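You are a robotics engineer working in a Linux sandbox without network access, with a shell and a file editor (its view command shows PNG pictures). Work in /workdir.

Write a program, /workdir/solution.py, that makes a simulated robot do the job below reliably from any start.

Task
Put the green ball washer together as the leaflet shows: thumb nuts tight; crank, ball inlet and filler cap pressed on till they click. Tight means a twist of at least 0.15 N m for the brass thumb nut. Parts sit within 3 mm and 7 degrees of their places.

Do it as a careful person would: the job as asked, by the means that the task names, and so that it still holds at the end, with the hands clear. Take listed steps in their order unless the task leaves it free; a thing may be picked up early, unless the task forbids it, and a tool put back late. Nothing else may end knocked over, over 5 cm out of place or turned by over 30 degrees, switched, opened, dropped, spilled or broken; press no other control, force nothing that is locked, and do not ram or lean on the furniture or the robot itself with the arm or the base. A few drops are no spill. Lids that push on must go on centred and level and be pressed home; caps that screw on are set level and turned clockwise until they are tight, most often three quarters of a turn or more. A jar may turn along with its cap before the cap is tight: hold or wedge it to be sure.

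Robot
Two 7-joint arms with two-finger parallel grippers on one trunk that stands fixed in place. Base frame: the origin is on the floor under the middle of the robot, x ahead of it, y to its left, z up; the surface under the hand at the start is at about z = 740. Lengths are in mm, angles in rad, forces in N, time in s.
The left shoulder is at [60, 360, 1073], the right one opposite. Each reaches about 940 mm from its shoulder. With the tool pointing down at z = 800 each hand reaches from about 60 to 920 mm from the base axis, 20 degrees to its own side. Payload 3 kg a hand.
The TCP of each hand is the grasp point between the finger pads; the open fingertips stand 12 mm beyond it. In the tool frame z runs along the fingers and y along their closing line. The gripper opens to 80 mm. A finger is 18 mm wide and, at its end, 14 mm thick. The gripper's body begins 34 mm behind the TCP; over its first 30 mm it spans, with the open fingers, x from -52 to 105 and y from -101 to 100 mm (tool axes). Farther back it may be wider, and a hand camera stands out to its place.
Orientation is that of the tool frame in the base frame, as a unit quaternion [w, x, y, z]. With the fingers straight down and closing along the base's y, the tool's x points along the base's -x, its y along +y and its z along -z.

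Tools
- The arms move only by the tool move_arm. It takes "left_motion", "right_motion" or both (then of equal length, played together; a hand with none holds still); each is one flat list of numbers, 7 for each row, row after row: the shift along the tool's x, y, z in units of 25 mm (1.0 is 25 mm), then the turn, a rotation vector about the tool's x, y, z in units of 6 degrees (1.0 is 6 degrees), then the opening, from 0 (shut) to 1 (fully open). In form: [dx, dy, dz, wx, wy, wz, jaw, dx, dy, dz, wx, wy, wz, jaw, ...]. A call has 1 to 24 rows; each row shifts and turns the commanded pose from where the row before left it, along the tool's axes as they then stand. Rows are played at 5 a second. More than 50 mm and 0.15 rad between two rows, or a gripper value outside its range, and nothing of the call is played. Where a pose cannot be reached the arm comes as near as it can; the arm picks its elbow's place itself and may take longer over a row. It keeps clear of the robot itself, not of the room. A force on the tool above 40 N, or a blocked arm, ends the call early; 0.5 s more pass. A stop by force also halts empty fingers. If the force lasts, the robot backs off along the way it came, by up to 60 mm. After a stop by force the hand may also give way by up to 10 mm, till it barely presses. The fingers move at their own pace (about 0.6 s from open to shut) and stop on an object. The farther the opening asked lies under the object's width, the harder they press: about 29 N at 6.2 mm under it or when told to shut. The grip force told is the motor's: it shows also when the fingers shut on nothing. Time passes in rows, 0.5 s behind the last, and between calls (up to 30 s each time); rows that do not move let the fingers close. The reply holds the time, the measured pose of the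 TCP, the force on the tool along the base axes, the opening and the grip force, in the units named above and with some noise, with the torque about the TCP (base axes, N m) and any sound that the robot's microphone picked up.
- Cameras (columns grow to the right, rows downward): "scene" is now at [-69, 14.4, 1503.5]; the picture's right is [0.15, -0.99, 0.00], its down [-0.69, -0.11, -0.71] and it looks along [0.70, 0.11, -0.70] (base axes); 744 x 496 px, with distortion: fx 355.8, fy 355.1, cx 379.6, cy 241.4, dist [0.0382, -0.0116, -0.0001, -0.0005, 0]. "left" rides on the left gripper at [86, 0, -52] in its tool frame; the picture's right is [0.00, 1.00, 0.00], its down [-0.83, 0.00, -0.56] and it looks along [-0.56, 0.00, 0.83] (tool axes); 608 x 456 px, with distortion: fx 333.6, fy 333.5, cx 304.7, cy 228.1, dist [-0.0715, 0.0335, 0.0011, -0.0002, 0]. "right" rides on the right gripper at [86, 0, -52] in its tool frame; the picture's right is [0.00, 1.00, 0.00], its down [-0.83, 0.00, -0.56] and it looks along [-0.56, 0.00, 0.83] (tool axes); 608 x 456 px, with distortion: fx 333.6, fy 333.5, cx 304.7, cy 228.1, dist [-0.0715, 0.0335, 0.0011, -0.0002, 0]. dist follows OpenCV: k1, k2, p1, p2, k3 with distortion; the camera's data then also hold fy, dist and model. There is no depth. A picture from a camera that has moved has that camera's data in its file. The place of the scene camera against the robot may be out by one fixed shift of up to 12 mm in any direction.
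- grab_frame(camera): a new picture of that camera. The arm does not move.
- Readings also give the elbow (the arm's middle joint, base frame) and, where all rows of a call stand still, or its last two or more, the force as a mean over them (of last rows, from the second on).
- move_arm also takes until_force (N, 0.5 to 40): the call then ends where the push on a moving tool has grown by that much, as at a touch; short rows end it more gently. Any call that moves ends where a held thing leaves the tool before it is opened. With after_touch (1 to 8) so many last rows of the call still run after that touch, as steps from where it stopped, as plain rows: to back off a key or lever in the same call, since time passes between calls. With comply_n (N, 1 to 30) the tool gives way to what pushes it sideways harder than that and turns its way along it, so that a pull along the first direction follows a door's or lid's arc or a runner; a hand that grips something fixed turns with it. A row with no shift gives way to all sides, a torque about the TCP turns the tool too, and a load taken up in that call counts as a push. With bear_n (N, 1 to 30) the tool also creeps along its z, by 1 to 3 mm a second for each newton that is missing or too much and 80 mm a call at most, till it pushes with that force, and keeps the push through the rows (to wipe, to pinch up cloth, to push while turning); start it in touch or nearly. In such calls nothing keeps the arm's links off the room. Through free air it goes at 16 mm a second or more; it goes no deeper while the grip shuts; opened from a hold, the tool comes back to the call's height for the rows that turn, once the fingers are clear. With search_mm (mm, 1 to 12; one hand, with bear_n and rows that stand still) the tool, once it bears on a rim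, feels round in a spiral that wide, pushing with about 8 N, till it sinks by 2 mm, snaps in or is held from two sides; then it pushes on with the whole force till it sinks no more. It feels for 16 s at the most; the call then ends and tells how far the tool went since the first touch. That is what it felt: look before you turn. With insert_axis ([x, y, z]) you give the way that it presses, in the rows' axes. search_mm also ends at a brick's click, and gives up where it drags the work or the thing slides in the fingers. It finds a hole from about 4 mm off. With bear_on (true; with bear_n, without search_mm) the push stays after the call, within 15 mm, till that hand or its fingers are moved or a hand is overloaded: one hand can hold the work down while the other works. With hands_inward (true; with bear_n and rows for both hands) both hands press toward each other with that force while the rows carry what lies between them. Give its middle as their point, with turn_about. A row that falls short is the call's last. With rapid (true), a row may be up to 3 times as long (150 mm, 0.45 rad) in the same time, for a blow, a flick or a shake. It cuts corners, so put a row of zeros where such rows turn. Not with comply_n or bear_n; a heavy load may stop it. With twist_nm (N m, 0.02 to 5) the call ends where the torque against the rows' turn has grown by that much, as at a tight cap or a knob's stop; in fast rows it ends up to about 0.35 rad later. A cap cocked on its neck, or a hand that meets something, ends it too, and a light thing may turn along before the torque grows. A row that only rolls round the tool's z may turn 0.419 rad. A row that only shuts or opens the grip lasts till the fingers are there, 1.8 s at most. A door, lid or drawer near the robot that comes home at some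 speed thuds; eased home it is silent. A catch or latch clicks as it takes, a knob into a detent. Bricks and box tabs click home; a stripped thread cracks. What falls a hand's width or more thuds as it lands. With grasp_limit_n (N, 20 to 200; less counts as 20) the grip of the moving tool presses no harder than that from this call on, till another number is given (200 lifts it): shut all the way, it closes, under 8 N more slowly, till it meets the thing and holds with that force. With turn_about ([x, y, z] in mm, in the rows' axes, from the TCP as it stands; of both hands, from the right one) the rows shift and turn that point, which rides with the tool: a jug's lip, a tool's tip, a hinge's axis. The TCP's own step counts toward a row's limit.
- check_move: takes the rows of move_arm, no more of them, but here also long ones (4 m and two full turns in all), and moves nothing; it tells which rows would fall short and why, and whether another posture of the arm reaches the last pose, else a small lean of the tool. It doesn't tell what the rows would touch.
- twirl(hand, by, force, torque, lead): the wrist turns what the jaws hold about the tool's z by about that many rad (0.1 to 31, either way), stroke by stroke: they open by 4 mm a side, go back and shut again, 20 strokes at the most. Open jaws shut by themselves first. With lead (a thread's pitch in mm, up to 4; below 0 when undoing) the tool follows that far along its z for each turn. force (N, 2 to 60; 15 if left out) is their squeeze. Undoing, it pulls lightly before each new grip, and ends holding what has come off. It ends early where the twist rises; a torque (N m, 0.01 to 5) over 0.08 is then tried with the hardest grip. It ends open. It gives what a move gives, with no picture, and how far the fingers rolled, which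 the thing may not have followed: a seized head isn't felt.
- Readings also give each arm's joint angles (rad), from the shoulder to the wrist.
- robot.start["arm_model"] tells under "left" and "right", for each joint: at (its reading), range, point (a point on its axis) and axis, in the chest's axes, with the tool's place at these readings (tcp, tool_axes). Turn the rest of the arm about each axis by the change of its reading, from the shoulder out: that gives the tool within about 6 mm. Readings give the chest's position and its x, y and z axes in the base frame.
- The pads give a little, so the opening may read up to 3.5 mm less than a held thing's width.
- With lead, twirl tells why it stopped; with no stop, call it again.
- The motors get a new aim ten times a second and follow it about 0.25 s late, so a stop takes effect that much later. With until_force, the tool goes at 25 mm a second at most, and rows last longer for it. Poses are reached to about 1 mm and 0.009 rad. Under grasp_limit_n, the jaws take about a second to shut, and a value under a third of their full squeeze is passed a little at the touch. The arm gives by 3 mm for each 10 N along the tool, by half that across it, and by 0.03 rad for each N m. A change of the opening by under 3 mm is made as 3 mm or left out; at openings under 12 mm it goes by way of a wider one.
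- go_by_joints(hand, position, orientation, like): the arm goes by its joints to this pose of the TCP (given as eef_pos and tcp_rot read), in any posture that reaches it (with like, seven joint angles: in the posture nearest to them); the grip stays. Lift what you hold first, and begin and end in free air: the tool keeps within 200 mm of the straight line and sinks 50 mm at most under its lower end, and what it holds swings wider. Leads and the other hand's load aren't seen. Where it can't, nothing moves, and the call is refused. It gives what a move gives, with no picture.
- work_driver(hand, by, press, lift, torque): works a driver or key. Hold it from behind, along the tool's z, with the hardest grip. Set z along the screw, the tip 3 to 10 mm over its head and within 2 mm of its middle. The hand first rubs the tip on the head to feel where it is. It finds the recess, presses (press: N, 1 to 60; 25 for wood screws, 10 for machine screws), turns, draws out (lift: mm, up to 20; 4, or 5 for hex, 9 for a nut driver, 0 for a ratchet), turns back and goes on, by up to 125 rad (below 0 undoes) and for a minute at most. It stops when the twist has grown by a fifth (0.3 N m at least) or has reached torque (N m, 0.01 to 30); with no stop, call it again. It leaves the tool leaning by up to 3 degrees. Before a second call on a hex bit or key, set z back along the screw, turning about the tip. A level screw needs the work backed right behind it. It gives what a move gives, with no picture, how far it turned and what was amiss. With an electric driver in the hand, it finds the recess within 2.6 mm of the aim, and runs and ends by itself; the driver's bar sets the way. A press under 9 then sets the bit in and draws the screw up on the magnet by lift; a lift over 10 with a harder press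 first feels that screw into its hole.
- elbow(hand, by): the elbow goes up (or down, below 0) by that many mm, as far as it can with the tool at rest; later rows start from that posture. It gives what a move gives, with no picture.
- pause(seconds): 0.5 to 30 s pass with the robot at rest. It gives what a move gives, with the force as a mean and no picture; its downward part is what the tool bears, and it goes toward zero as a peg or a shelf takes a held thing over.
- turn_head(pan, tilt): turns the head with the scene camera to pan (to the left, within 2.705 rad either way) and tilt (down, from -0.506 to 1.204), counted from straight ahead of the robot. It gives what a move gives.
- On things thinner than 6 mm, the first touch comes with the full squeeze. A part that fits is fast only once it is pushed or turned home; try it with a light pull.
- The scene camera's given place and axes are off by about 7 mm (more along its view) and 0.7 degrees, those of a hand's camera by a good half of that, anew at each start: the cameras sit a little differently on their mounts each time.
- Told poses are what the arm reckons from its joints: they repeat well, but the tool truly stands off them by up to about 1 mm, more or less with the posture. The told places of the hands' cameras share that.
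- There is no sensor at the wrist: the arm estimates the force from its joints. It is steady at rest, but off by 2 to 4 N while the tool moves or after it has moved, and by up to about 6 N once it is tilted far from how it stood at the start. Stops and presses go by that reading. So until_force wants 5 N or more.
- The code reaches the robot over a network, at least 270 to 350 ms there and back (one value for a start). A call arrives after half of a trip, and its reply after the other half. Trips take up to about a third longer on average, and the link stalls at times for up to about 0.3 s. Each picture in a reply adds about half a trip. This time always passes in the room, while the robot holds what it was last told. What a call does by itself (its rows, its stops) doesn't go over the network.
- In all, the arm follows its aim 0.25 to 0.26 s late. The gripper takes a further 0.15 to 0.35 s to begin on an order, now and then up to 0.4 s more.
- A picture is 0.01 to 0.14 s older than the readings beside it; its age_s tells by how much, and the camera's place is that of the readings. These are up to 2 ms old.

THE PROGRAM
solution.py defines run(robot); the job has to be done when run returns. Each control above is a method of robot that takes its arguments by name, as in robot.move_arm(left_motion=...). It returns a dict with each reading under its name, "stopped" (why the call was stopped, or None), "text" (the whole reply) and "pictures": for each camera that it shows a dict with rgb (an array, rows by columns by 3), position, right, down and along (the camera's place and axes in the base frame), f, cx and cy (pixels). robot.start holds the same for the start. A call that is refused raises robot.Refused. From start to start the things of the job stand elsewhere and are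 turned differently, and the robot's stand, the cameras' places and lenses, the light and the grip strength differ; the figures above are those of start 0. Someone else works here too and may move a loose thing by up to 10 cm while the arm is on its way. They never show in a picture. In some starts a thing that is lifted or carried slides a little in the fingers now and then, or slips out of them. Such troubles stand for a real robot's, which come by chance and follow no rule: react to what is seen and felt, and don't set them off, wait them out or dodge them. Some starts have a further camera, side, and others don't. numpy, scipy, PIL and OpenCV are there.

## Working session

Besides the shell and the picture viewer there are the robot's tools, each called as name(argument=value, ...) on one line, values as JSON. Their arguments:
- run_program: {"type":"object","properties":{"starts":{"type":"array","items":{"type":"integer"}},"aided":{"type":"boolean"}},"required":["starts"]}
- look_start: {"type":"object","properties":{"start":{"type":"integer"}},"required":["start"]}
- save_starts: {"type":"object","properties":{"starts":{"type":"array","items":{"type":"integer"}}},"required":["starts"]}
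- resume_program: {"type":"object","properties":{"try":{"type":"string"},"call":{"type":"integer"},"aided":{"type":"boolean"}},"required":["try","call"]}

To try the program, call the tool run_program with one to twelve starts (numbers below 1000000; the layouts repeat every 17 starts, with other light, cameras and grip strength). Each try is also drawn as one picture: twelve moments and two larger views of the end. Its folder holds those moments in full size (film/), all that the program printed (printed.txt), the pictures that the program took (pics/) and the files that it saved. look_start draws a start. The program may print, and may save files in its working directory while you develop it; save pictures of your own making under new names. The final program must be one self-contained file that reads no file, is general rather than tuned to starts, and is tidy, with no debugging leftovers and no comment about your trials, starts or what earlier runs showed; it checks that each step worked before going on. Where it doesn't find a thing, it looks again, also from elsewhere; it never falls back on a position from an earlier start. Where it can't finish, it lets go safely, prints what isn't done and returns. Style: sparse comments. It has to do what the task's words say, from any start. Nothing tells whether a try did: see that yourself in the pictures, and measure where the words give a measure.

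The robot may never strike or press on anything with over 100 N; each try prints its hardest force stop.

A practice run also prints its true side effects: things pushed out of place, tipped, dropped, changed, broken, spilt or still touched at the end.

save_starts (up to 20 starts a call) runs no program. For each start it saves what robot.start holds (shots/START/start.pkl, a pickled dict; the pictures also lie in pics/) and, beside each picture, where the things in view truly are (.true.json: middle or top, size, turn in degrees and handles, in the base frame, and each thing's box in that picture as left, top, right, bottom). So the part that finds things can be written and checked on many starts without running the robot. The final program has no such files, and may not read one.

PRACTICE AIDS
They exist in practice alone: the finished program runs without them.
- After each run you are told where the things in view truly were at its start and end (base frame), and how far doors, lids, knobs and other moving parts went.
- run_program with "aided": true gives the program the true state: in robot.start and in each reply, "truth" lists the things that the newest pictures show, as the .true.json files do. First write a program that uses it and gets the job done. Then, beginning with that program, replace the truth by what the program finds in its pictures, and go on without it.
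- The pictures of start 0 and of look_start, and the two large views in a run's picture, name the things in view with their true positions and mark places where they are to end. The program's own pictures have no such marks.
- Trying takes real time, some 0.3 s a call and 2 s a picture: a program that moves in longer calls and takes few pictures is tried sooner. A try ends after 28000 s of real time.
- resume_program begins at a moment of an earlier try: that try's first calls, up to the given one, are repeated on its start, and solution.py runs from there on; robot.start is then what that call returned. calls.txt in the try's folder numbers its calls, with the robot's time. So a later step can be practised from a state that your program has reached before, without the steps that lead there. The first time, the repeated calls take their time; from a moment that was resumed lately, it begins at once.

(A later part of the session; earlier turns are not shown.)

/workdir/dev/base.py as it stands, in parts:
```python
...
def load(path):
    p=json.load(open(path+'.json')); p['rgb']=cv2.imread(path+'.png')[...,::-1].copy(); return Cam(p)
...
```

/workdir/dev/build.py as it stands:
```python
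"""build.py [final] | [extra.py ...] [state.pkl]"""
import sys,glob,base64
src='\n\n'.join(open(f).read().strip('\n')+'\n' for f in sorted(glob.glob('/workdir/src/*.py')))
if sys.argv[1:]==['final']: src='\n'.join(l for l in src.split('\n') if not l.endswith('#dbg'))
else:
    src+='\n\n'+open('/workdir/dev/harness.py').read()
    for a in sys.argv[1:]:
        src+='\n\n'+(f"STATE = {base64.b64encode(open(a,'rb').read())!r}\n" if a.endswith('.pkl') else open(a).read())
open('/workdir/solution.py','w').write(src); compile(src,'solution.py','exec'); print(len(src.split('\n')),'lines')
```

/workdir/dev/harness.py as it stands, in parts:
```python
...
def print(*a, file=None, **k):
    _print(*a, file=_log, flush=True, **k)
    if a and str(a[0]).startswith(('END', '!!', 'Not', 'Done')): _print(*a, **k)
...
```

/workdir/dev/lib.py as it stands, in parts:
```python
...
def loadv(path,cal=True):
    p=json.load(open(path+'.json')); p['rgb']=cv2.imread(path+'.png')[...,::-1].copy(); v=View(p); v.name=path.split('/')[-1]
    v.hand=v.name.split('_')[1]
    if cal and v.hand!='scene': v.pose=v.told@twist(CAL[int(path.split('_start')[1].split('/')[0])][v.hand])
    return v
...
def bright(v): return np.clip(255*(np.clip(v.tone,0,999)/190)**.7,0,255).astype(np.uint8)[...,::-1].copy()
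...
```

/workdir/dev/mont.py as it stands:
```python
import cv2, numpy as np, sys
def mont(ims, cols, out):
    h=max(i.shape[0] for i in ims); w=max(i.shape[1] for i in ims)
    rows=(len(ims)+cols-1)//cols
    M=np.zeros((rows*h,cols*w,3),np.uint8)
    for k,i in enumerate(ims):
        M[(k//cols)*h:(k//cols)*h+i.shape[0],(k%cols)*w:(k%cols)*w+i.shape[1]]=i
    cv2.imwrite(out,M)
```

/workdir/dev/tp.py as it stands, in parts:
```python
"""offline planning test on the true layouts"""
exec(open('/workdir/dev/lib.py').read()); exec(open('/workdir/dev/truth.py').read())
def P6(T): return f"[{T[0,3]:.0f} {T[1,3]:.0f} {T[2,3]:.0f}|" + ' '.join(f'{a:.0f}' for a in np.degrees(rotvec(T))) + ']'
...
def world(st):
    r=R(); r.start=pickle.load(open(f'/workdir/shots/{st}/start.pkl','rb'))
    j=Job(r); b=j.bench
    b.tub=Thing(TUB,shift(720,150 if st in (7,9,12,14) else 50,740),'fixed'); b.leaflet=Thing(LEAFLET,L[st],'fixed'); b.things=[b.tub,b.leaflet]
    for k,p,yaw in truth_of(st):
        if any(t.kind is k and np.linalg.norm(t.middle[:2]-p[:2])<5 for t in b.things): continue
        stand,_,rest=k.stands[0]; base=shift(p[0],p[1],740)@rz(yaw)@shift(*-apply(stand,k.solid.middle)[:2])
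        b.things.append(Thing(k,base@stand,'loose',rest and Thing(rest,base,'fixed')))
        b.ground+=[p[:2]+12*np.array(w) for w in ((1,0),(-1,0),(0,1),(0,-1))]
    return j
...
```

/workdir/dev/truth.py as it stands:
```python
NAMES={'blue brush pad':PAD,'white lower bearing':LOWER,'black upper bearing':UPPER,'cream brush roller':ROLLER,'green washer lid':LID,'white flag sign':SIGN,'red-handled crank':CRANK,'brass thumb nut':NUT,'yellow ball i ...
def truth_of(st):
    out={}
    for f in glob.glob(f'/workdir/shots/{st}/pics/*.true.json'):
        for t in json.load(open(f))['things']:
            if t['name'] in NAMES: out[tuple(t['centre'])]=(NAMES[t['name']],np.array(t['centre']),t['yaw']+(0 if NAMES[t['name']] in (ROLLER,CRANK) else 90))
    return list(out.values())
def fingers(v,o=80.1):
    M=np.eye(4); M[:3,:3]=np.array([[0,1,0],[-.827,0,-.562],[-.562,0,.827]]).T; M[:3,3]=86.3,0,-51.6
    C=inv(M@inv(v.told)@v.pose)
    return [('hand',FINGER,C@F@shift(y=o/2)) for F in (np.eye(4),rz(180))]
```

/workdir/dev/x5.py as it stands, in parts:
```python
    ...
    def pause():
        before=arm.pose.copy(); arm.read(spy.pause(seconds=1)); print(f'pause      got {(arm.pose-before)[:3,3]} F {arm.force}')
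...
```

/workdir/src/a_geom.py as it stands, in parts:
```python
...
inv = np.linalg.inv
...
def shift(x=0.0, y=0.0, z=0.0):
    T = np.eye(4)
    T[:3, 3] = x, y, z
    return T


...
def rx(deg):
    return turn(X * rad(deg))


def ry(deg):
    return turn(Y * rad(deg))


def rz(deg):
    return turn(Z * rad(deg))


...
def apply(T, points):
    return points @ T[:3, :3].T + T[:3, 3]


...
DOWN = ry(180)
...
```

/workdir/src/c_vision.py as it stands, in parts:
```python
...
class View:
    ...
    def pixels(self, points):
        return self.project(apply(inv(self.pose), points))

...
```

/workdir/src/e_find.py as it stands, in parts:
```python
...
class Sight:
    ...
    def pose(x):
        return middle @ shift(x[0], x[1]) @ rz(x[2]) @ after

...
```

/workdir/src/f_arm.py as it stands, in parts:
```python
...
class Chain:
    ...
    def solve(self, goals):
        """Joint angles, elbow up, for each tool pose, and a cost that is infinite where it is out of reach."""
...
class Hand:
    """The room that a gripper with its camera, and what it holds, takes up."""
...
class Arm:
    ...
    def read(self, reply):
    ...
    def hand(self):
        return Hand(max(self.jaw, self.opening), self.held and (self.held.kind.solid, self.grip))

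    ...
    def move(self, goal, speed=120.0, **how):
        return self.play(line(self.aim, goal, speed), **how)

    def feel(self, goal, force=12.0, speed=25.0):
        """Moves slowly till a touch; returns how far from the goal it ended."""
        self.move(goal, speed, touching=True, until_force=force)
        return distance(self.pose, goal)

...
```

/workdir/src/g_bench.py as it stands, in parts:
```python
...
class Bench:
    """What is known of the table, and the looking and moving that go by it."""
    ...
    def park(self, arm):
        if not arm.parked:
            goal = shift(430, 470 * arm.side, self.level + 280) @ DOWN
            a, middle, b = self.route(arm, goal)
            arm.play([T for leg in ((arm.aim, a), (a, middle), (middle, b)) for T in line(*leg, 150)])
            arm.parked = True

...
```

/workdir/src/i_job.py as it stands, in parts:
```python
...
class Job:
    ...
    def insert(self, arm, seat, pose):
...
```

View /workdir/v/a.png

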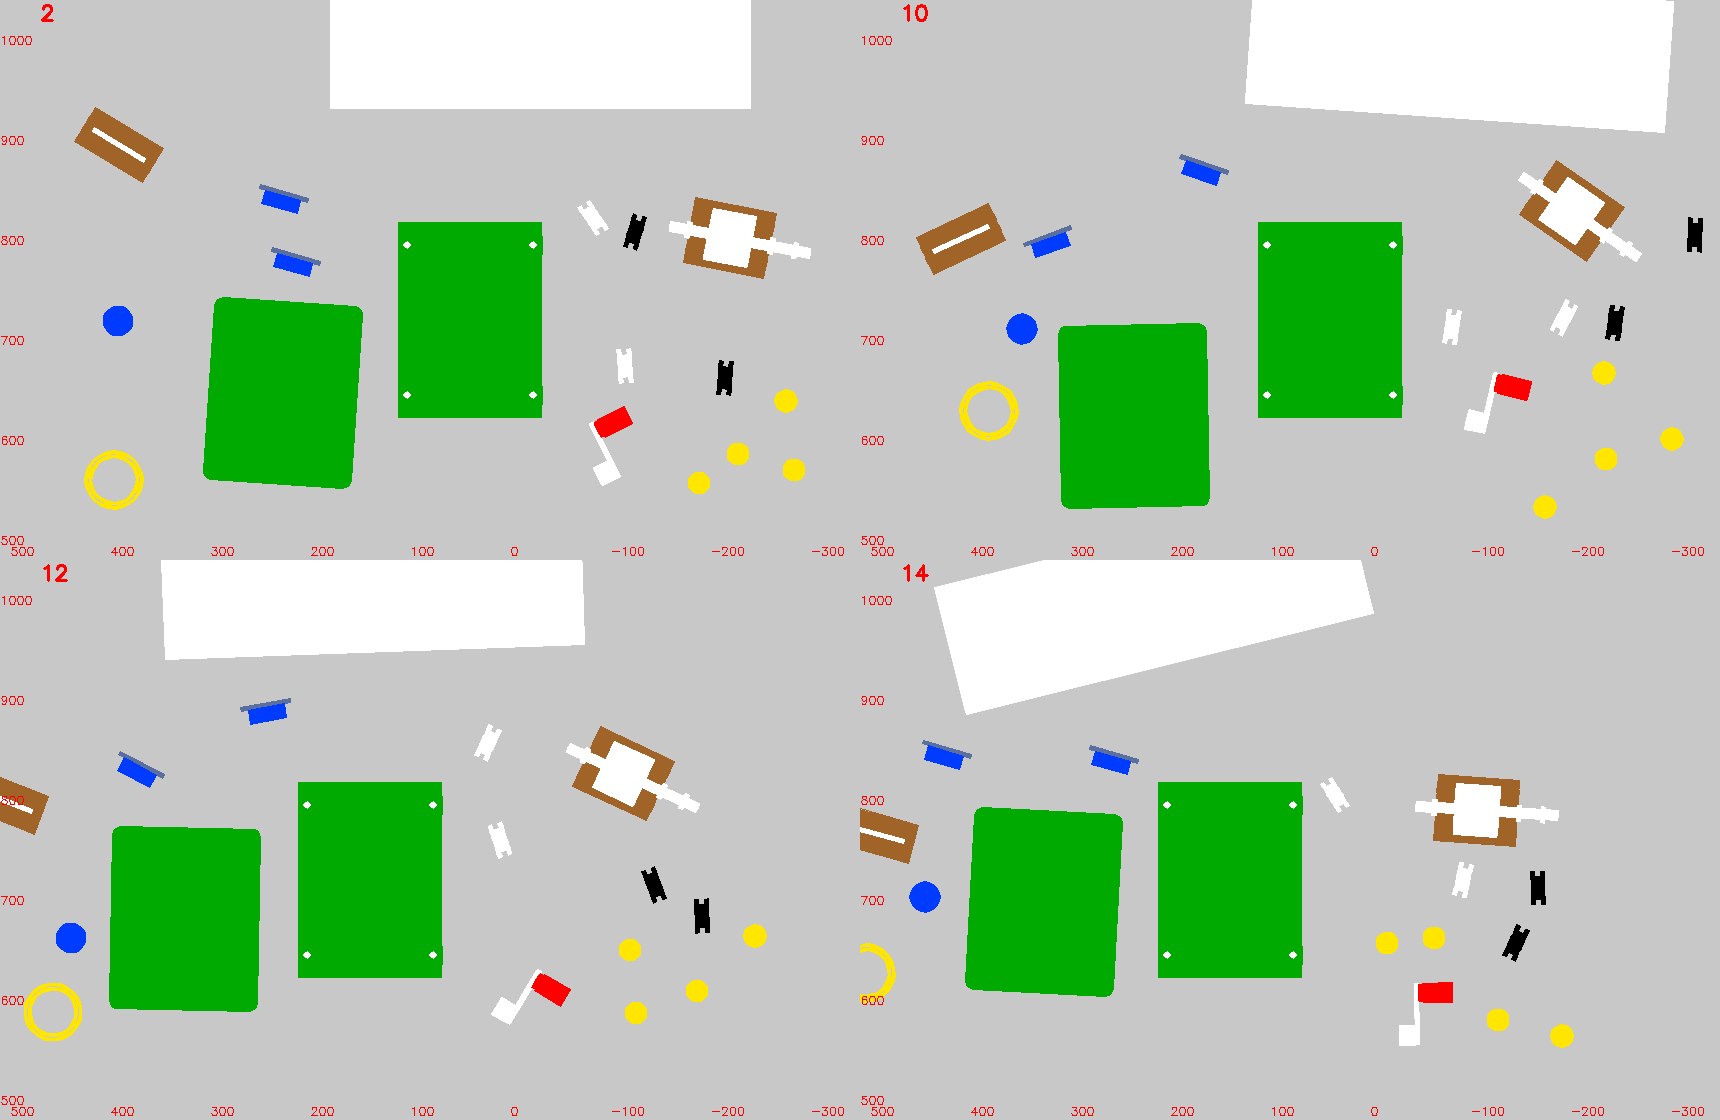

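```bash
cd /workdir; export OMP_NUM_THREADS=1 OPENBLAS_NUM_THREADS=1; sed -i "s/shift(720,150 if/shift(720-float(os.environ.get('PULL',0)),150 if/" dev/tp.py
(PULL=38 python3 dev/tp.py 0 1 2 4 7 9 10 11 12 13 14 > /tmp/a.txt &  PULL=90 python3 dev/tp.py 0 1 2 4 7 9 10 11 12 13 14  > /tmp/b.txt; wait); cat /tmp/a.txt /tmp/b.txt | sed 's/t0r0//g; s/ fc:.*//'
```

```text
0 16s fbp:l10/t0r20 nbp:l17/t40r18 rlb:r21/t10@729,-281 rlb:r4/ llb:r31/t20@729,-281 llb:r4/ r:r2/ rub:r1/ lub:r2/ c:r2/ l:l0/ nrtn:r3/ nltn:l3/ fltn:l7/ frtn:r3/
1 14s fbp:l12/t20r16 nbp:l15/t30r16 rlb:r2/ llb:r21/t0@702,-203 llb:r3/ r:r2/ rub:r2/ lub:r4/ c:r1/ l:l0/ nrtn:r3/ nltn:r3/ fltn:l3/ frtn:r3/
2 15s fbp:l10/t10r18 nbp:l16/t20r16 rlb:r21/t0@685,-126 rlb:r3/ LEFT LOWER BEARING NONE r:r3/ rub:r1/ lub:r4/t10r0 c:r3/ l:l0/ nrtn:r3/ nltn:r3/ fltn:l3/ frtn:r3/
4 14s fbp:l10/t0r20 nbp:l12/t0r20 rlb:r6/ llb:r18/t0@590,-171 llb:l2/ r:r3/ rub:r1/ lub:r1/ c:r2/ l:l1/ nrtn:r3/ nltn:r3/ fltn:l6/ frtn:r3/
7 16s fbp:l10/t10r18 nbp:l12/t10r18 rlb:r19/t10@592,-48 rlb:l2/ llb:r28/t10@692,-28 llb:l2/ r:r5/t10r4 rub:r1/ lub:l5/t20r0 c:r3/ l:l0/ nrtn:r3/ nltn:l3/ fltn:l3/ frtn:l5/
9 11s fbp:l9/t0r20 nbp:l15/t0r18 rlb:r3/ LEFT LOWER BEARING NONE r:r13/t10r4 rub:r1/ lub:l2/ c:r2/ l:l0/ nrtn:l3/ nltn:l3/ fltn:l3/ frtn:l20/t16r0
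10 14s fbp:l10/t0r20 nbp:l13/t20r16 rlb:r5/ llb:r17/t0@581,-147 llb:l2/ r:r3/ rub:r1/ lub:r2/ c:r2/ l:l1/ nrtn:r3/ nltn:r3/ fltn:l23/t24r0 frtn:r3/
11 13s fbp:l11/t10r18 nbp:l30/t30r18 rlb:r6/ LEFT LOWER BEARING NONE r:r3/ rub:r1/ lub:r2/ c:r1/ l:l2/ nrtn:r3/ nltn:r3/ fltn:l3/ frtn:r3/
12 12s fbp:l10/t0r20 nbp:l15/t30r16 rlb:r30/t10@695,-27 rlb:l3/ LEFT LOWER BEARING NONE r:r6/t10r4 rub:r1/ lub:r8/t30r0 c:r1/ l:l0/ nrtn:l3/ nltn:l3/ fltn:l3/ frtn:r21/t16r0
13 13s fbp:l12/t20r16 nbp:l16/t10r18 rlb:r20/t0@696,-268 rlb:r3/ llb:r3/ r:r2/ rub:r2/ lub:r2/ c:r2/ l:l1/ nrtn:l3/ nltn:r3/ fltn:l21/t16r0 frtn:r3/
14 11s fbp:l10/t10r18 nbp:l13/t10r18 rlb:r3/ LEFT LOWER BEARING NONE r:r5/t10r4 rub:l1/ lub:l9/t30r0 c:l2/ l:l0/ nrtn:l3/ nltn:l3/ fltn:l3/ frtn:l7/
0 17s fbp:l10/t0r20 nbp:l17/t40r18 rlb:r18/t0@549,-101 rlb:l2/ llb:r25/t0@549,-101 llb:l2/ r:r2/ rub:r1/ lub:r2/ c:r2/ l:l1/ nrtn:r3/ nltn:l3/ fltn:l7/ frtn:r3/
1 14s fbp:l12/t20r16 nbp:l15/t30r16 rlb:r2/ llb:r20/t10@662,-123 llb:l2/ r:r3/ rub:r2/ lub:r4/ c:r1/ l:l1/ nrtn:r3/ nltn:r3/ fltn:l3/ frtn:r3/
2 14s fbp:l10/t0r20 nbp:l12/t10r18 rlb:r9/t10r2 llb:r21/t0@605,-166 llb:l3/ r:r3/ rub:r1/ lub:r4/t10r0 c:r2/ l:l1/ nrtn:r3/ nltn:r3/ fltn:l3/ frtn:r3/
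4 14s fbp:l10/t0r20 nbp:l12/t0r20 rlb:r4/ llb:r18/t0@590,-171 llb:l2/ r:r3/ rub:r1/ lub:r1/ c:r2/ l:l1/ nrtn:r3/ nltn:r3/ fltn:l5/ frtn:r3/
7 14s fbp:l10/t10r18 nbp:l12/t10r18 rlb:l4/ llb:r28/t10@692,-28 llb:l2/ r:r3/ rub:r1/ lub:r4/t10r0 c:r5/t10r0 l:l1/ nrtn:r3/ nltn:r3/ fltn:l3/ frtn:l3/
9 11s fbp:l10/t0r20 nbp:l15/t10r18 rlb:r3/ llb:l11/ r:r7/ rub:r1/ lub:l2/ c:r2/ l:l0/ nrtn:l3/ nltn:r3/ fltn:l3/ frtn:r5/
10 13s fbp:l10/t0r20 nbp:l13/t20r16 rlb:r5/ llb:r22/t10@581,-147 llb:l2/ r:r3/ rub:r1/ lub:r2/ c:r2/ l:l1/ nrtn:r3/ nltn:r3/ fltn:r16/ frtn:r3/
11 15s fbp:l11/t10r18 nbp:l30/t30r18 rlb:r6/ llb:r46/t30@583,-138 llb:l2/ r:r3/ rub:r1/ lub:r2/ c:r1/ l:l2/ nrtn:r3/ nltn:r3/ fltn:l3/ frtn:r4/
12 13s fbp:l10/t0r20 nbp:l15/t20r16 rlb:l29/t0@695,-47 rlb:r3/ LEFT LOWER BEARING NONE r:r4/ rub:r1/ lub:r3/t10r0 c:r1/ l:l0/ nrtn:l3/ nltn:l3/ fltn:l3/ frtn:r5/
13 14s fbp:l10/t0r20 nbp:l14/t20r16 rlb:r19/t0@556,-108 rlb:l2/ llb:r3/ r:r2/ rub:r2/ lub:r2/ c:r2/ l:l2/ nrtn:l3/ nltn:r3/ fltn:r16/ frtn:r3/
14 13s fbp:l10/t10r18 nbp:l13/t10r18 rlb:r3/ llb:l29/t10@832,206 llb:l6/t10r2 r:r3/ rub:l1/ lub:r3/t10r0 c:l2/ l:l0/ nrtn:l3/ nltn:l3/ fltn:l3/ frtn:l23/t24r0
```

```bash
cd /workdir; python3 - <<'E'
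import cv2,numpy as np,sys
sys.path.insert(0,'dev')
from mont import mont
ims=[]
for f,(x,y) in (('shots/0/pics/000_scene.png',(180,40)),('shots/0/pics/000_scene.png',(440,30)),('runs/024_start1/pics/004_scene.png',(60,120)),('runs/024_start1/pics/004_scene.png',(540,120))):
    im=cv2.imread(f)[y:y+150,x:x+160]; ims.append(cv2.resize(im,None,fx=3,fy=3,interpolation=cv2.INTER_CUBIC))
mont(ims,4,'v/a.png')
E
cat dev/x5.py | head -40; ls runs/022_start0/film
```

```text
VERBOSE=0
def resumed(j, spy):
    b=j.bench; arm=b.arms[0]
    G=shift(780,120,940)@rz(-90)@ry(20)@DOWN
    b.travel(arm,G)
    cmd=arm.pose.copy()
    def go(tag,steps,**how):
        nonlocal cmd
        before=arm.pose.copy(); rows=[]
        for d in steps: rows+=[*(before[:3,:3].T@np.array(d,float))/25,0,0,0,arm.jaw/80]
        arm.read(spy.move_arm(left_motion=[float(v) for v in rows],**how))
        tot=np.sum(steps,0); cmd=shift(*tot)@cmd
        print(f'{tag:10s} ask {tot} got {(arm.pose-before)[:3,3]} vs chain {(arm.pose-cmd)[:3,3]} rot {np.degrees(rotvec(arm.pose@inv(cmd)))} F {arm.force}')
    def pause():
        before=arm.pose.copy(); arm.read(spy.pause(seconds=1)); print(f'pause      got {(arm.pose-before)[:3,3]} F {arm.force}')
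    print('start off', (arm.pose-G)[:3,3])
    pause(); pause()
    for i in range(3): go('zero',[(0,0,0)])
    for d in (0.5,0.5,0.5,0.5,-0.5,-0.5,-0.5,-0.5,1,1,-1,-1,2,-2): go('y',[(0,d,0)])
    pause()
    for d in (0.5,0.5,0.5,-0.5,-0.5,-0.5,2,-2): go('x',[(d,0,0)])
    go('down',[(0,0,-3)]*8); pause(); go('zero',[(0,0,0)]); go('up',[(0,0,3)]*8); pause(); go('zero',[(0,0,0)])
    go('down u',[(0,0,-3)]*8,until_force=8); pause(); go('zero',[(0,0,0)]); go('up',[(0,0,3)]*8+[(0,0,0)]*3); go('zero',[(0,0,0)])
    go('down',[(0,0,-1)]*8); go('down',[(0,0,-1)]*8); go('down',[(0,0,-1)]*8)
00_478s.png
01_531s.png
02_590s.png
03_656s.png
04_731s.png
05_816s.png
06_862s.png
07_962s.png
08_1068s.png
09_1186s.png
10_1321s.png
11_1411s.png
```

View /workdir/v/a.png

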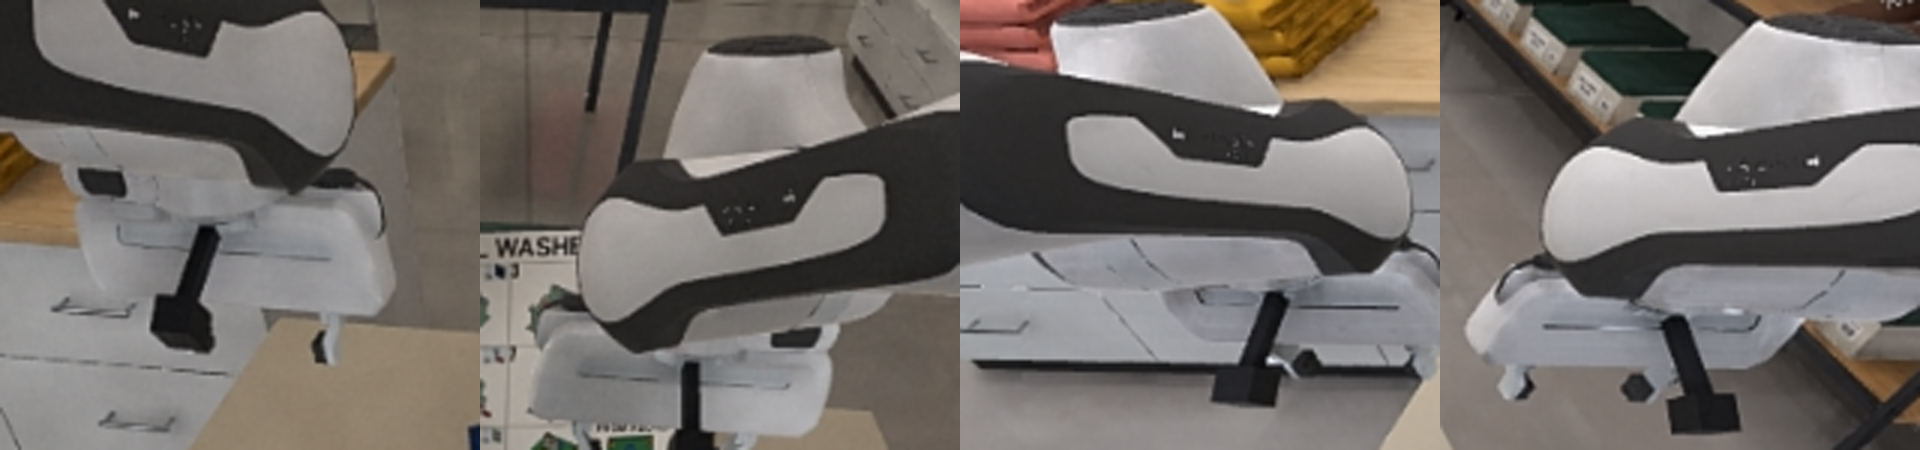

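```bash
cd /workdir; cat > dev/x9.py <<'E'
def main(spy):
    b=Bench(spy); L,R=b.arms
    b.park(L)
    spy.turn_head(pan=-0.15,tilt=0.7)
    out=[]
    for yaw,t in ((0,0),(0,-15),(0,-28),(0,25),(0,42),(90,0),(180,-30),(180,-44)):
        R.jaw=40
        o=ry(t)@rz(-yaw)@DOWN
        R.move(shift(z=max(0,860-R.aim[2,3]))@R.aim,80)
        if yaw==180 and t==-30: R.move(shift(600,-430,860)@rz(-135)@DOWN,100)
        R.move(shift(600,-430,860)@o,100)
        R.move(shift(600,-430,790)@o,60)
        f0=spy.pause(seconds=0.5)['right_wrist_force'][2]
        R.feel(shift(600,-430,762)@o,8)
        R.feel(shift(600,-430,742)@o,7,4)
        r=R.read(spy.pause(seconds=0.5))
        print('TOUCH',yaw,t,R.pose[2,3],R.force[2]-f0,'tilt',np.degrees(np.arccos(-R.pose[2,2])), 'side',np.degrees(R.pose[2,1]))
        R.aim=R.pose
        R.move(shift(z=40)@R.aim,30)
    R.move(shift(z=120)@R.aim,80)
    R.move(shift(600,-430,950)@rz(-90)@DOWN,100)
    R.move(shift(500,-200,1100)@DOWN,100)
    R.jaw=80
    for yaw in (-90,0,90,160):
        T=shift(430,-20,1150)@rx(75)@rz(yaw)@DOWN
        print('POSE',R.chain.solve([T]))
        R.move(T,100); R.read(spy.pause(seconds=0.5))
        p=spy.grab_frame(camera='scene'); out.append(R.pose)
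    pickle.dump(out,open('poses.pkl','wb'))
E
python3 dev/build.py dev/x9.py
```

```text
1855 lines
```

run_program(starts=[0])

```text
start 0: the program ran to its end; ended at 190 s after 82 calls; force stops 0; side effects: none; picture: runs/025_start0/film.png
truly, at the start (base frame, mm): blue brush pad middle [805.0, 197.0, 770.0], turned -88.0 degrees; white lower bearing middle [603.0, -77.0, 748.0], turned -86.0 degrees; black upper bearing middle [662.0, -227.0, 756.0], turned -66.0 degrees; blue brush pad middle [902.0, 277.0, 770.0], turned -55.0 degrees; white lower bearing middle [785.0, -58.0, 748.0], turned -89.0 degrees; black upper bearing middle [825.0, -309.0, 756.0], turned -58.0 degrees; cream brush roller middle [805.0, -166.0, 772.0], turned 13.0 degrees; green washer lid middle [643.0, 258.0, 752.0], turned -91.0 degrees; white flag sign middle [799.0, 402.0, 780.0], turned -87.0 degrees; red-handled crank middle [642.0, -143.0, 750.0], turned -14.0 degrees; brass thumb nut middle [541.0, -214.0, 746.0], turned -89.0 degrees; brass thumb nut middle [586.0, -249.0, 746.0], turned -84.0 degrees; brass thumb nut middle [563.0, -158.0, 746.0], turned -107.0 degrees; brass thumb nut middle [601.0, -208.0, 746.0], turned -95.0 degrees; yellow ball inlet middle [589.0, 419.0, 755.0], turned -69.0 degrees; blue filler cap middle [688.0, 404.0, 750.0], turned -56.0 degrees
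truly, at the end (base frame, mm): blue brush pad middle [805.0, 197.0, 770.0], turned -88.0 degrees; white lower bearing middle [603.0, -77.0, 748.0], turned -86.0 degrees; black upper bearing middle [662.0, -227.0, 756.0], turned -66.0 degrees; blue brush pad middle [902.0, 277.0, 770.0], turned -55.0 degrees; white lower bearing middle [785.0, -58.0, 748.0], turned -89.0 degrees; black upper bearing middle [825.0, -309.0, 756.0], turned -58.0 degrees; cream brush roller middle [805.0, -166.0, 772.0], turned 13.0 degrees; green washer lid middle [643.0, 258.0, 752.0], turned -91.0 degrees; white flag sign middle [799.0, 402.0, 780.0], turned -87.0 degrees; red-handled crank middle [642.0, -143.0, 750.0], turned -14.0 degrees; brass thumb nut middle [541.0, -214.0, 746.0], turned -89.0 degrees; brass thumb nut middle [586.0, -249.0, 746.0], turned -84.0 degrees; brass thumb nut middle [563.0, -158.0, 746.0], turned -107.0 degrees; brass thumb nut middle [601.0, -208.0, 746.0], turned -95.0 degrees; yellow ball inlet middle [589.0, 419.0, 755.0], turned -69.0 degrees; blue filler cap middle [688.0, 404.0, 750.0], turned -56.0 degrees
TROUBLES []
END calls 82 robot time 190 real 96 cpu 0
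```

```bash
cd /workdir; export OMP_NUM_THREADS=1 OPENBLAS_NUM_THREADS=1; grep -E 'TOUCH |POSE' runs/025_start0/log.txt | grep -v '#'; cat > dev/q5.py <<'E'
exec(open('/workdir/dev/lib.py').read())
P=pickle.load(open('/workdir/runs/025_start0/poses.pkl','rb'))
fs=sorted(glob.glob('/workdir/runs/025_start0/pics/*scene.png'))[-4:]
ims=[]
for T,f in zip(P,fs):
    v=loadv(f[:-4],False); h=Hand(80); c=v.pixels(apply(T,h.corners)).reshape(-1,8,2)
    m=v.pixels(apply(T,np.array([[0,0,-90.]])))[0]; k=3; lo=m-(130,110)
    im=cv2.warpAffine(bright(v),np.array([[k,0,-lo[0]*k],[0,k,-lo[1]*k]]),(780,660),flags=cv2.INTER_CUBIC)
    for b in c: cv2.polylines(im,[cv2.convexHull(np.int32((b-lo)*k))],True,(0,0,255),1)
    cv2.putText(im,'eye '+str(apply(inv(T),v.pose[:3,3]).round()),(3,14),0,.5,(0,255,255),1); ims.append(im)
mont(ims,2,'/workdir/v/a.png')
E
python3 dev/q5.py
```

```text
TOUCH 0 0 752.0 -0.30000000000000004 tilt 0.0 side 0.0
TOUCH 0 -15 754.0 0.7000000000000001 tilt 14.932377415292967 side 0.12844764879861728
TOUCH 0 -28 754.7 1.0999999999999999 tilt 27.878259352875475 side -0.11116579778305956
TOUCH 0 25 754.4 -0.5 tilt 24.82179700321179 side 0.08725280485746138
TOUCH 0 42 755.0 0.8 tilt 42.198402394765196 side 0.041249248817035365
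TOUCH 90 0 752.2 1.2000000000000002 tilt 0.36242384902746255 side 0.3241595835243827
TOUCH 180 -30 755.0 -0.09999999999999987 tilt 30.12861896288245 side -0.17015356984624389
TOUCH 180 -44 754.8 1.7000000000000002 tilt 43.794351576334805 side 0.19176528844808072
POSE (array([[ 0.48, -0.35,  0.  ,  2.53,  1.62,  1.03,  1.02]]), array([4.05]))
POSE (array([[ 0.48, -0.35,  0.  ,  2.53,  1.62,  1.03, -0.55]]), array([3.67]))
POSE (array([[ 0.48, -0.35,  0.  ,  2.53,  1.62,  1.03, -2.12]]), array([4.93]))
POSE (array([[ 0.48, -0.35,  0.  ,  2.53,  1.62,  1.03, -3.34]]), array([13.77]))
```

View /workdir/v/a.png

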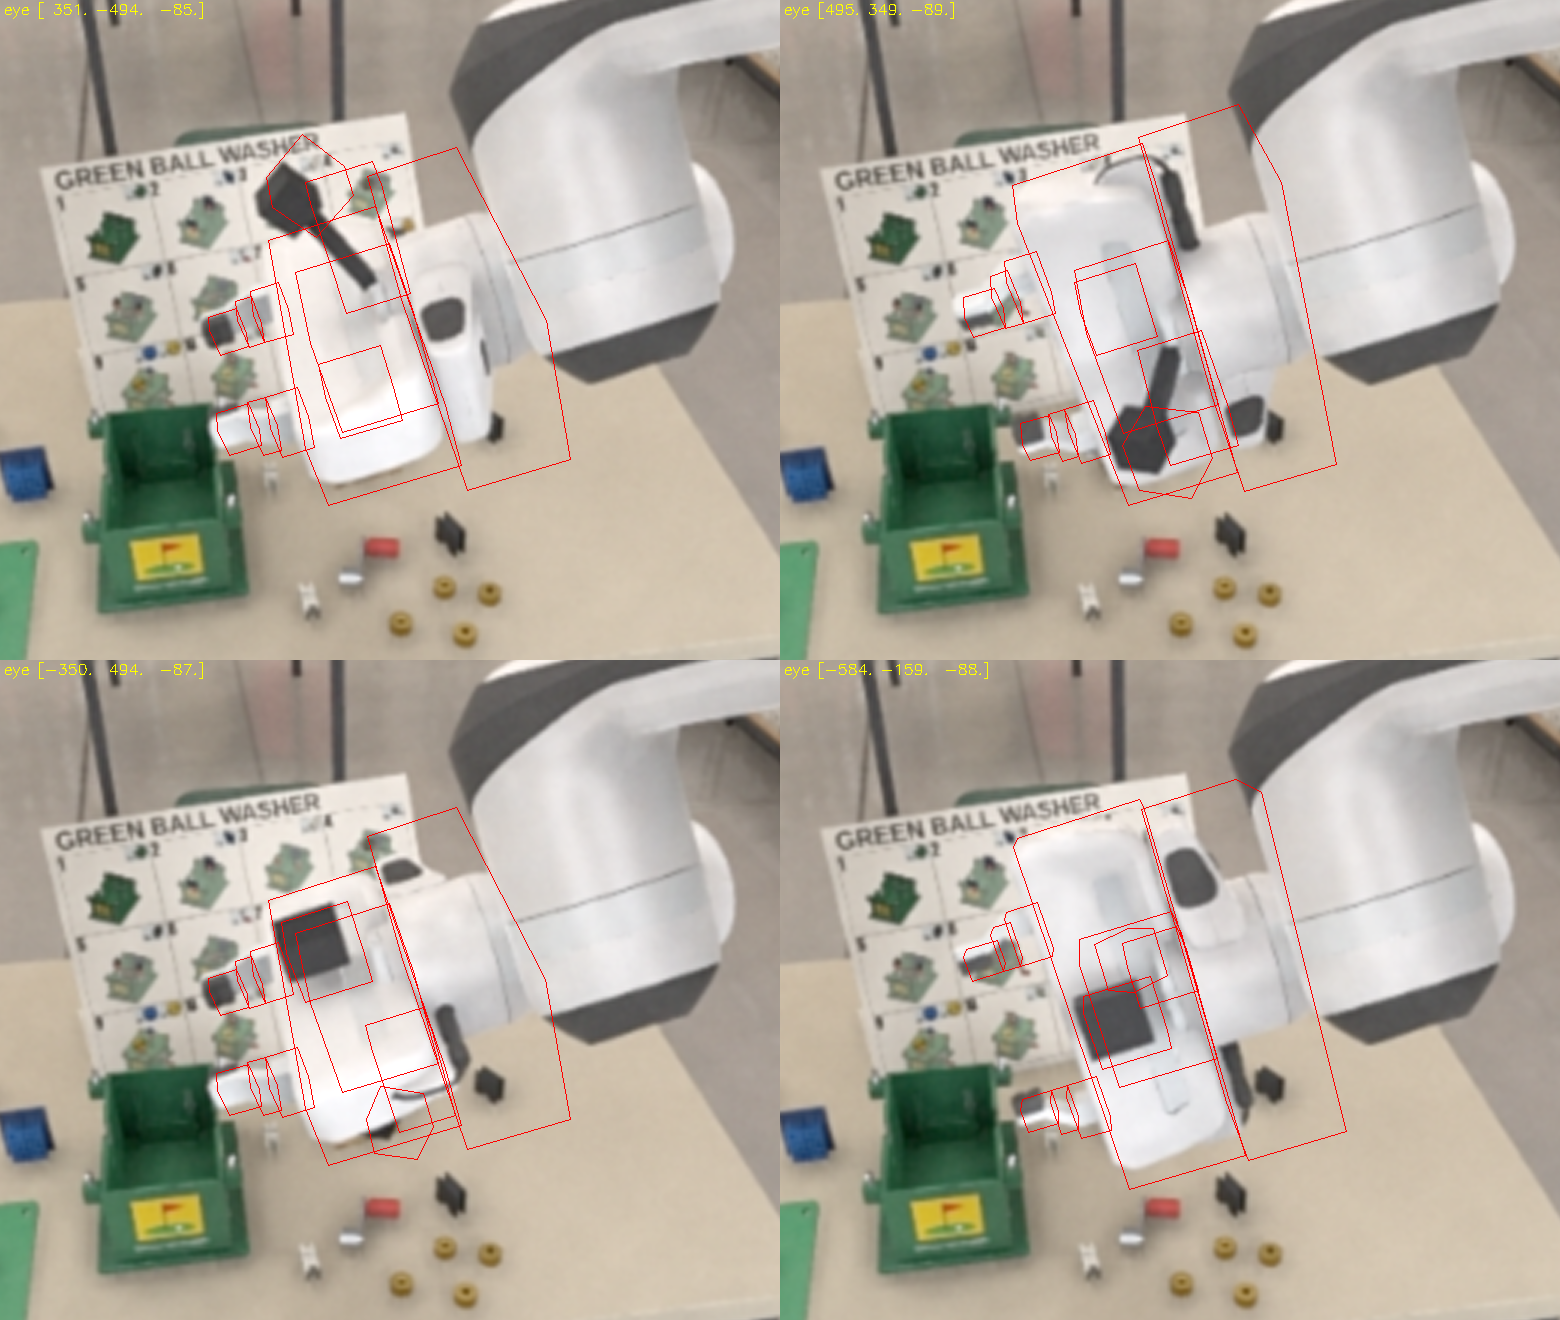

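```bash
cd /workdir; cat > dev/x9.py <<'E'
def main(spy):
    b=Bench(spy); L,R=b.arms
    b.park(L)
    for yaw,t,s in ((0,-36,0),(0,-43,0),(0,-52,0),(0,0,12),(0,0,22),(0,0,32),(0,0,-32),(180,-50,0),(180,-57,0),(180,-64,0)):
        R.jaw=20
        o=ry(t)@rx(s)@rz(-yaw)@DOWN
        R.move(shift(z=max(0,880-R.aim[2,3]))@R.aim,80)
        if yaw==180 and t==-50: R.move(shift(680,-440,880)@rz(-100)@DOWN,100)
        R.move(shift(680,-440,880)@o,100)
        low=740-apply(o,R.hand.corners)[:,2].min()
        R.move(shift(680,-440,low+30)@o,60)
        R.feel(shift(680,-440,low+12)@o,8)
        R.feel(shift(680,-440,low-20)@o,7,4)
        r=R.read(spy.pause(seconds=0.5))
        print('TOUCH',yaw,t,s,R.pose[2,3],'model',round(low,1),'tilt',np.degrees(np.arccos(-R.pose[2,2])), 'side',np.degrees(R.pose[2,1]))
        R.aim=R.pose
        R.move(shift(z=40)@R.aim,30)
    R.move(shift(z=120)@R.aim,80)
E
python3 dev/build.py dev/x9.py
```

```text
1844 lines
```

run_program(starts=[0])

```text
start 0: the program ran to its end; ended at 205 s after 78 calls; force stops 0; side effects: none; picture: runs/026_start0/film.png
truly, at the start (base frame, mm): blue brush pad middle [805.0, 197.0, 770.0], turned -88.0 degrees; white lower bearing middle [603.0, -77.0, 748.0], turned -86.0 degrees; black upper bearing middle [662.0, -227.0, 756.0], turned -66.0 degrees; blue brush pad middle [902.0, 277.0, 770.0], turned -55.0 degrees; white lower bearing middle [785.0, -58.0, 748.0], turned -89.0 degrees; black upper bearing middle [825.0, -309.0, 756.0], turned -58.0 degrees; cream brush roller middle [805.0, -166.0, 772.0], turned 13.0 degrees; green washer lid middle [643.0, 258.0, 752.0], turned -91.0 degrees; white flag sign middle [799.0, 402.0, 780.0], turned -87.0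 degrees; red-handled crank middle [642.0, -143.0, 750.0], turned -14.0 degrees; brass thumb nut middle [541.0, -214.0, 746.0], turned -89.0 degrees; brass thumb nut middle [586.0, -249.0, 746.0], turned -84.0 degrees; brass thumb nut middle [563.0, -158.0, 746.0], turned -107.0 degrees; brass thumb nut middle [601.0, -208.0, 746.0], turned -95.0 degrees; yellow ball inlet middle [589.0, 419.0, 755.0], turned -69.0 degrees; blue filler cap middle [688.0, 404.0, 750.0], turned -56.0 degrees
truly, at the end (base frame, mm): blue brush pad middle [805.0, 197.0, 770.0], turned -88.0 degrees; white lower bearing middle [603.0, -77.0, 748.0], turned -86.0 degrees; black upper bearing middle [662.0, -227.0, 756.0], turned -66.0 degrees; blue brush pad middle [902.0, 277.0, 770.0], turned -55.0 degrees; white lower bearing middle [785.0, -58.0, 748.0], turned -89.0 degrees; black upper bearing middle [825.0, -309.0, 756.0], turned -58.0 degrees; cream brush roller middle [805.0, -166.0, 772.0], turned 13.0 degrees; green washer lid middle [643.0, 258.0, 752.0], turned -91.0 degrees; white flag sign middle [799.0, 402.0, 780.0], turned -87.0 degrees; red-handled crank middle [642.0, -143.0, 750.0], turned -14.0 degrees; brass thumb nut middle [541.0, -214.0, 746.0], turned -89.0 degrees; brass thumb nut middle [586.0, -249.0, 746.0], turned -84.0 degrees; brass thumb nut middle [563.0, -158.0, 746.0], turned -107.0 degrees; brass thumb nut middle [601.0, -208.0, 746.0], turned -95.0 degrees; yellow ball inlet middle [589.0, 419.0, 755.0], turned -69.0 degrees; blue filler cap middle [688.0, 404.0, 750.0], turned -56.0 degrees
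TROUBLES []
END calls 78 robot time 205 real 97 cpu 0
```

```bash
cd /workdir; grep -E 'TOUCH |POSE' runs/026_start0/log.txt | grep -v '#'
```

```text
TOUCH 0 -36 0 755.0 model 758.6 tilt 35.52862838723354 side 0.034973857987832285
TOUCH 0 -43 0 769.3 model 772.2 tilt 42.30520180688197 side -0.08266781401628179
TOUCH 0 -52 0 854.9 model 789.1 tilt 47.650442887343424 side 0.6750799606790064
TOUCH 0 0 12 756.7 model 756.8 tilt 11.934075246781633 side 11.84797038493379
TOUCH 0 0 22 760.6 model 760.2 tilt 22.260502225288985 side 21.704499582497863
TOUCH 0 0 32 763.0 model 765.2 tilt 31.68634987932834 side 30.095589762108588
TOUCH 0 0 -32 763.0 model 765.2 tilt 31.79635785884606 side -30.18923127109644
TOUCH 180 -50 0 754.3 model 755.0 tilt 49.798374451789854 side 0.048248305415305566
TOUCH 180 -57 0 758.3 model 760.5 tilt 56.46248732662767 side -0.1402729733615771
TOUCH 180 -64 0 816.5 model 768.3 tilt 63.60617556076385 side -0.6718416617401993
```

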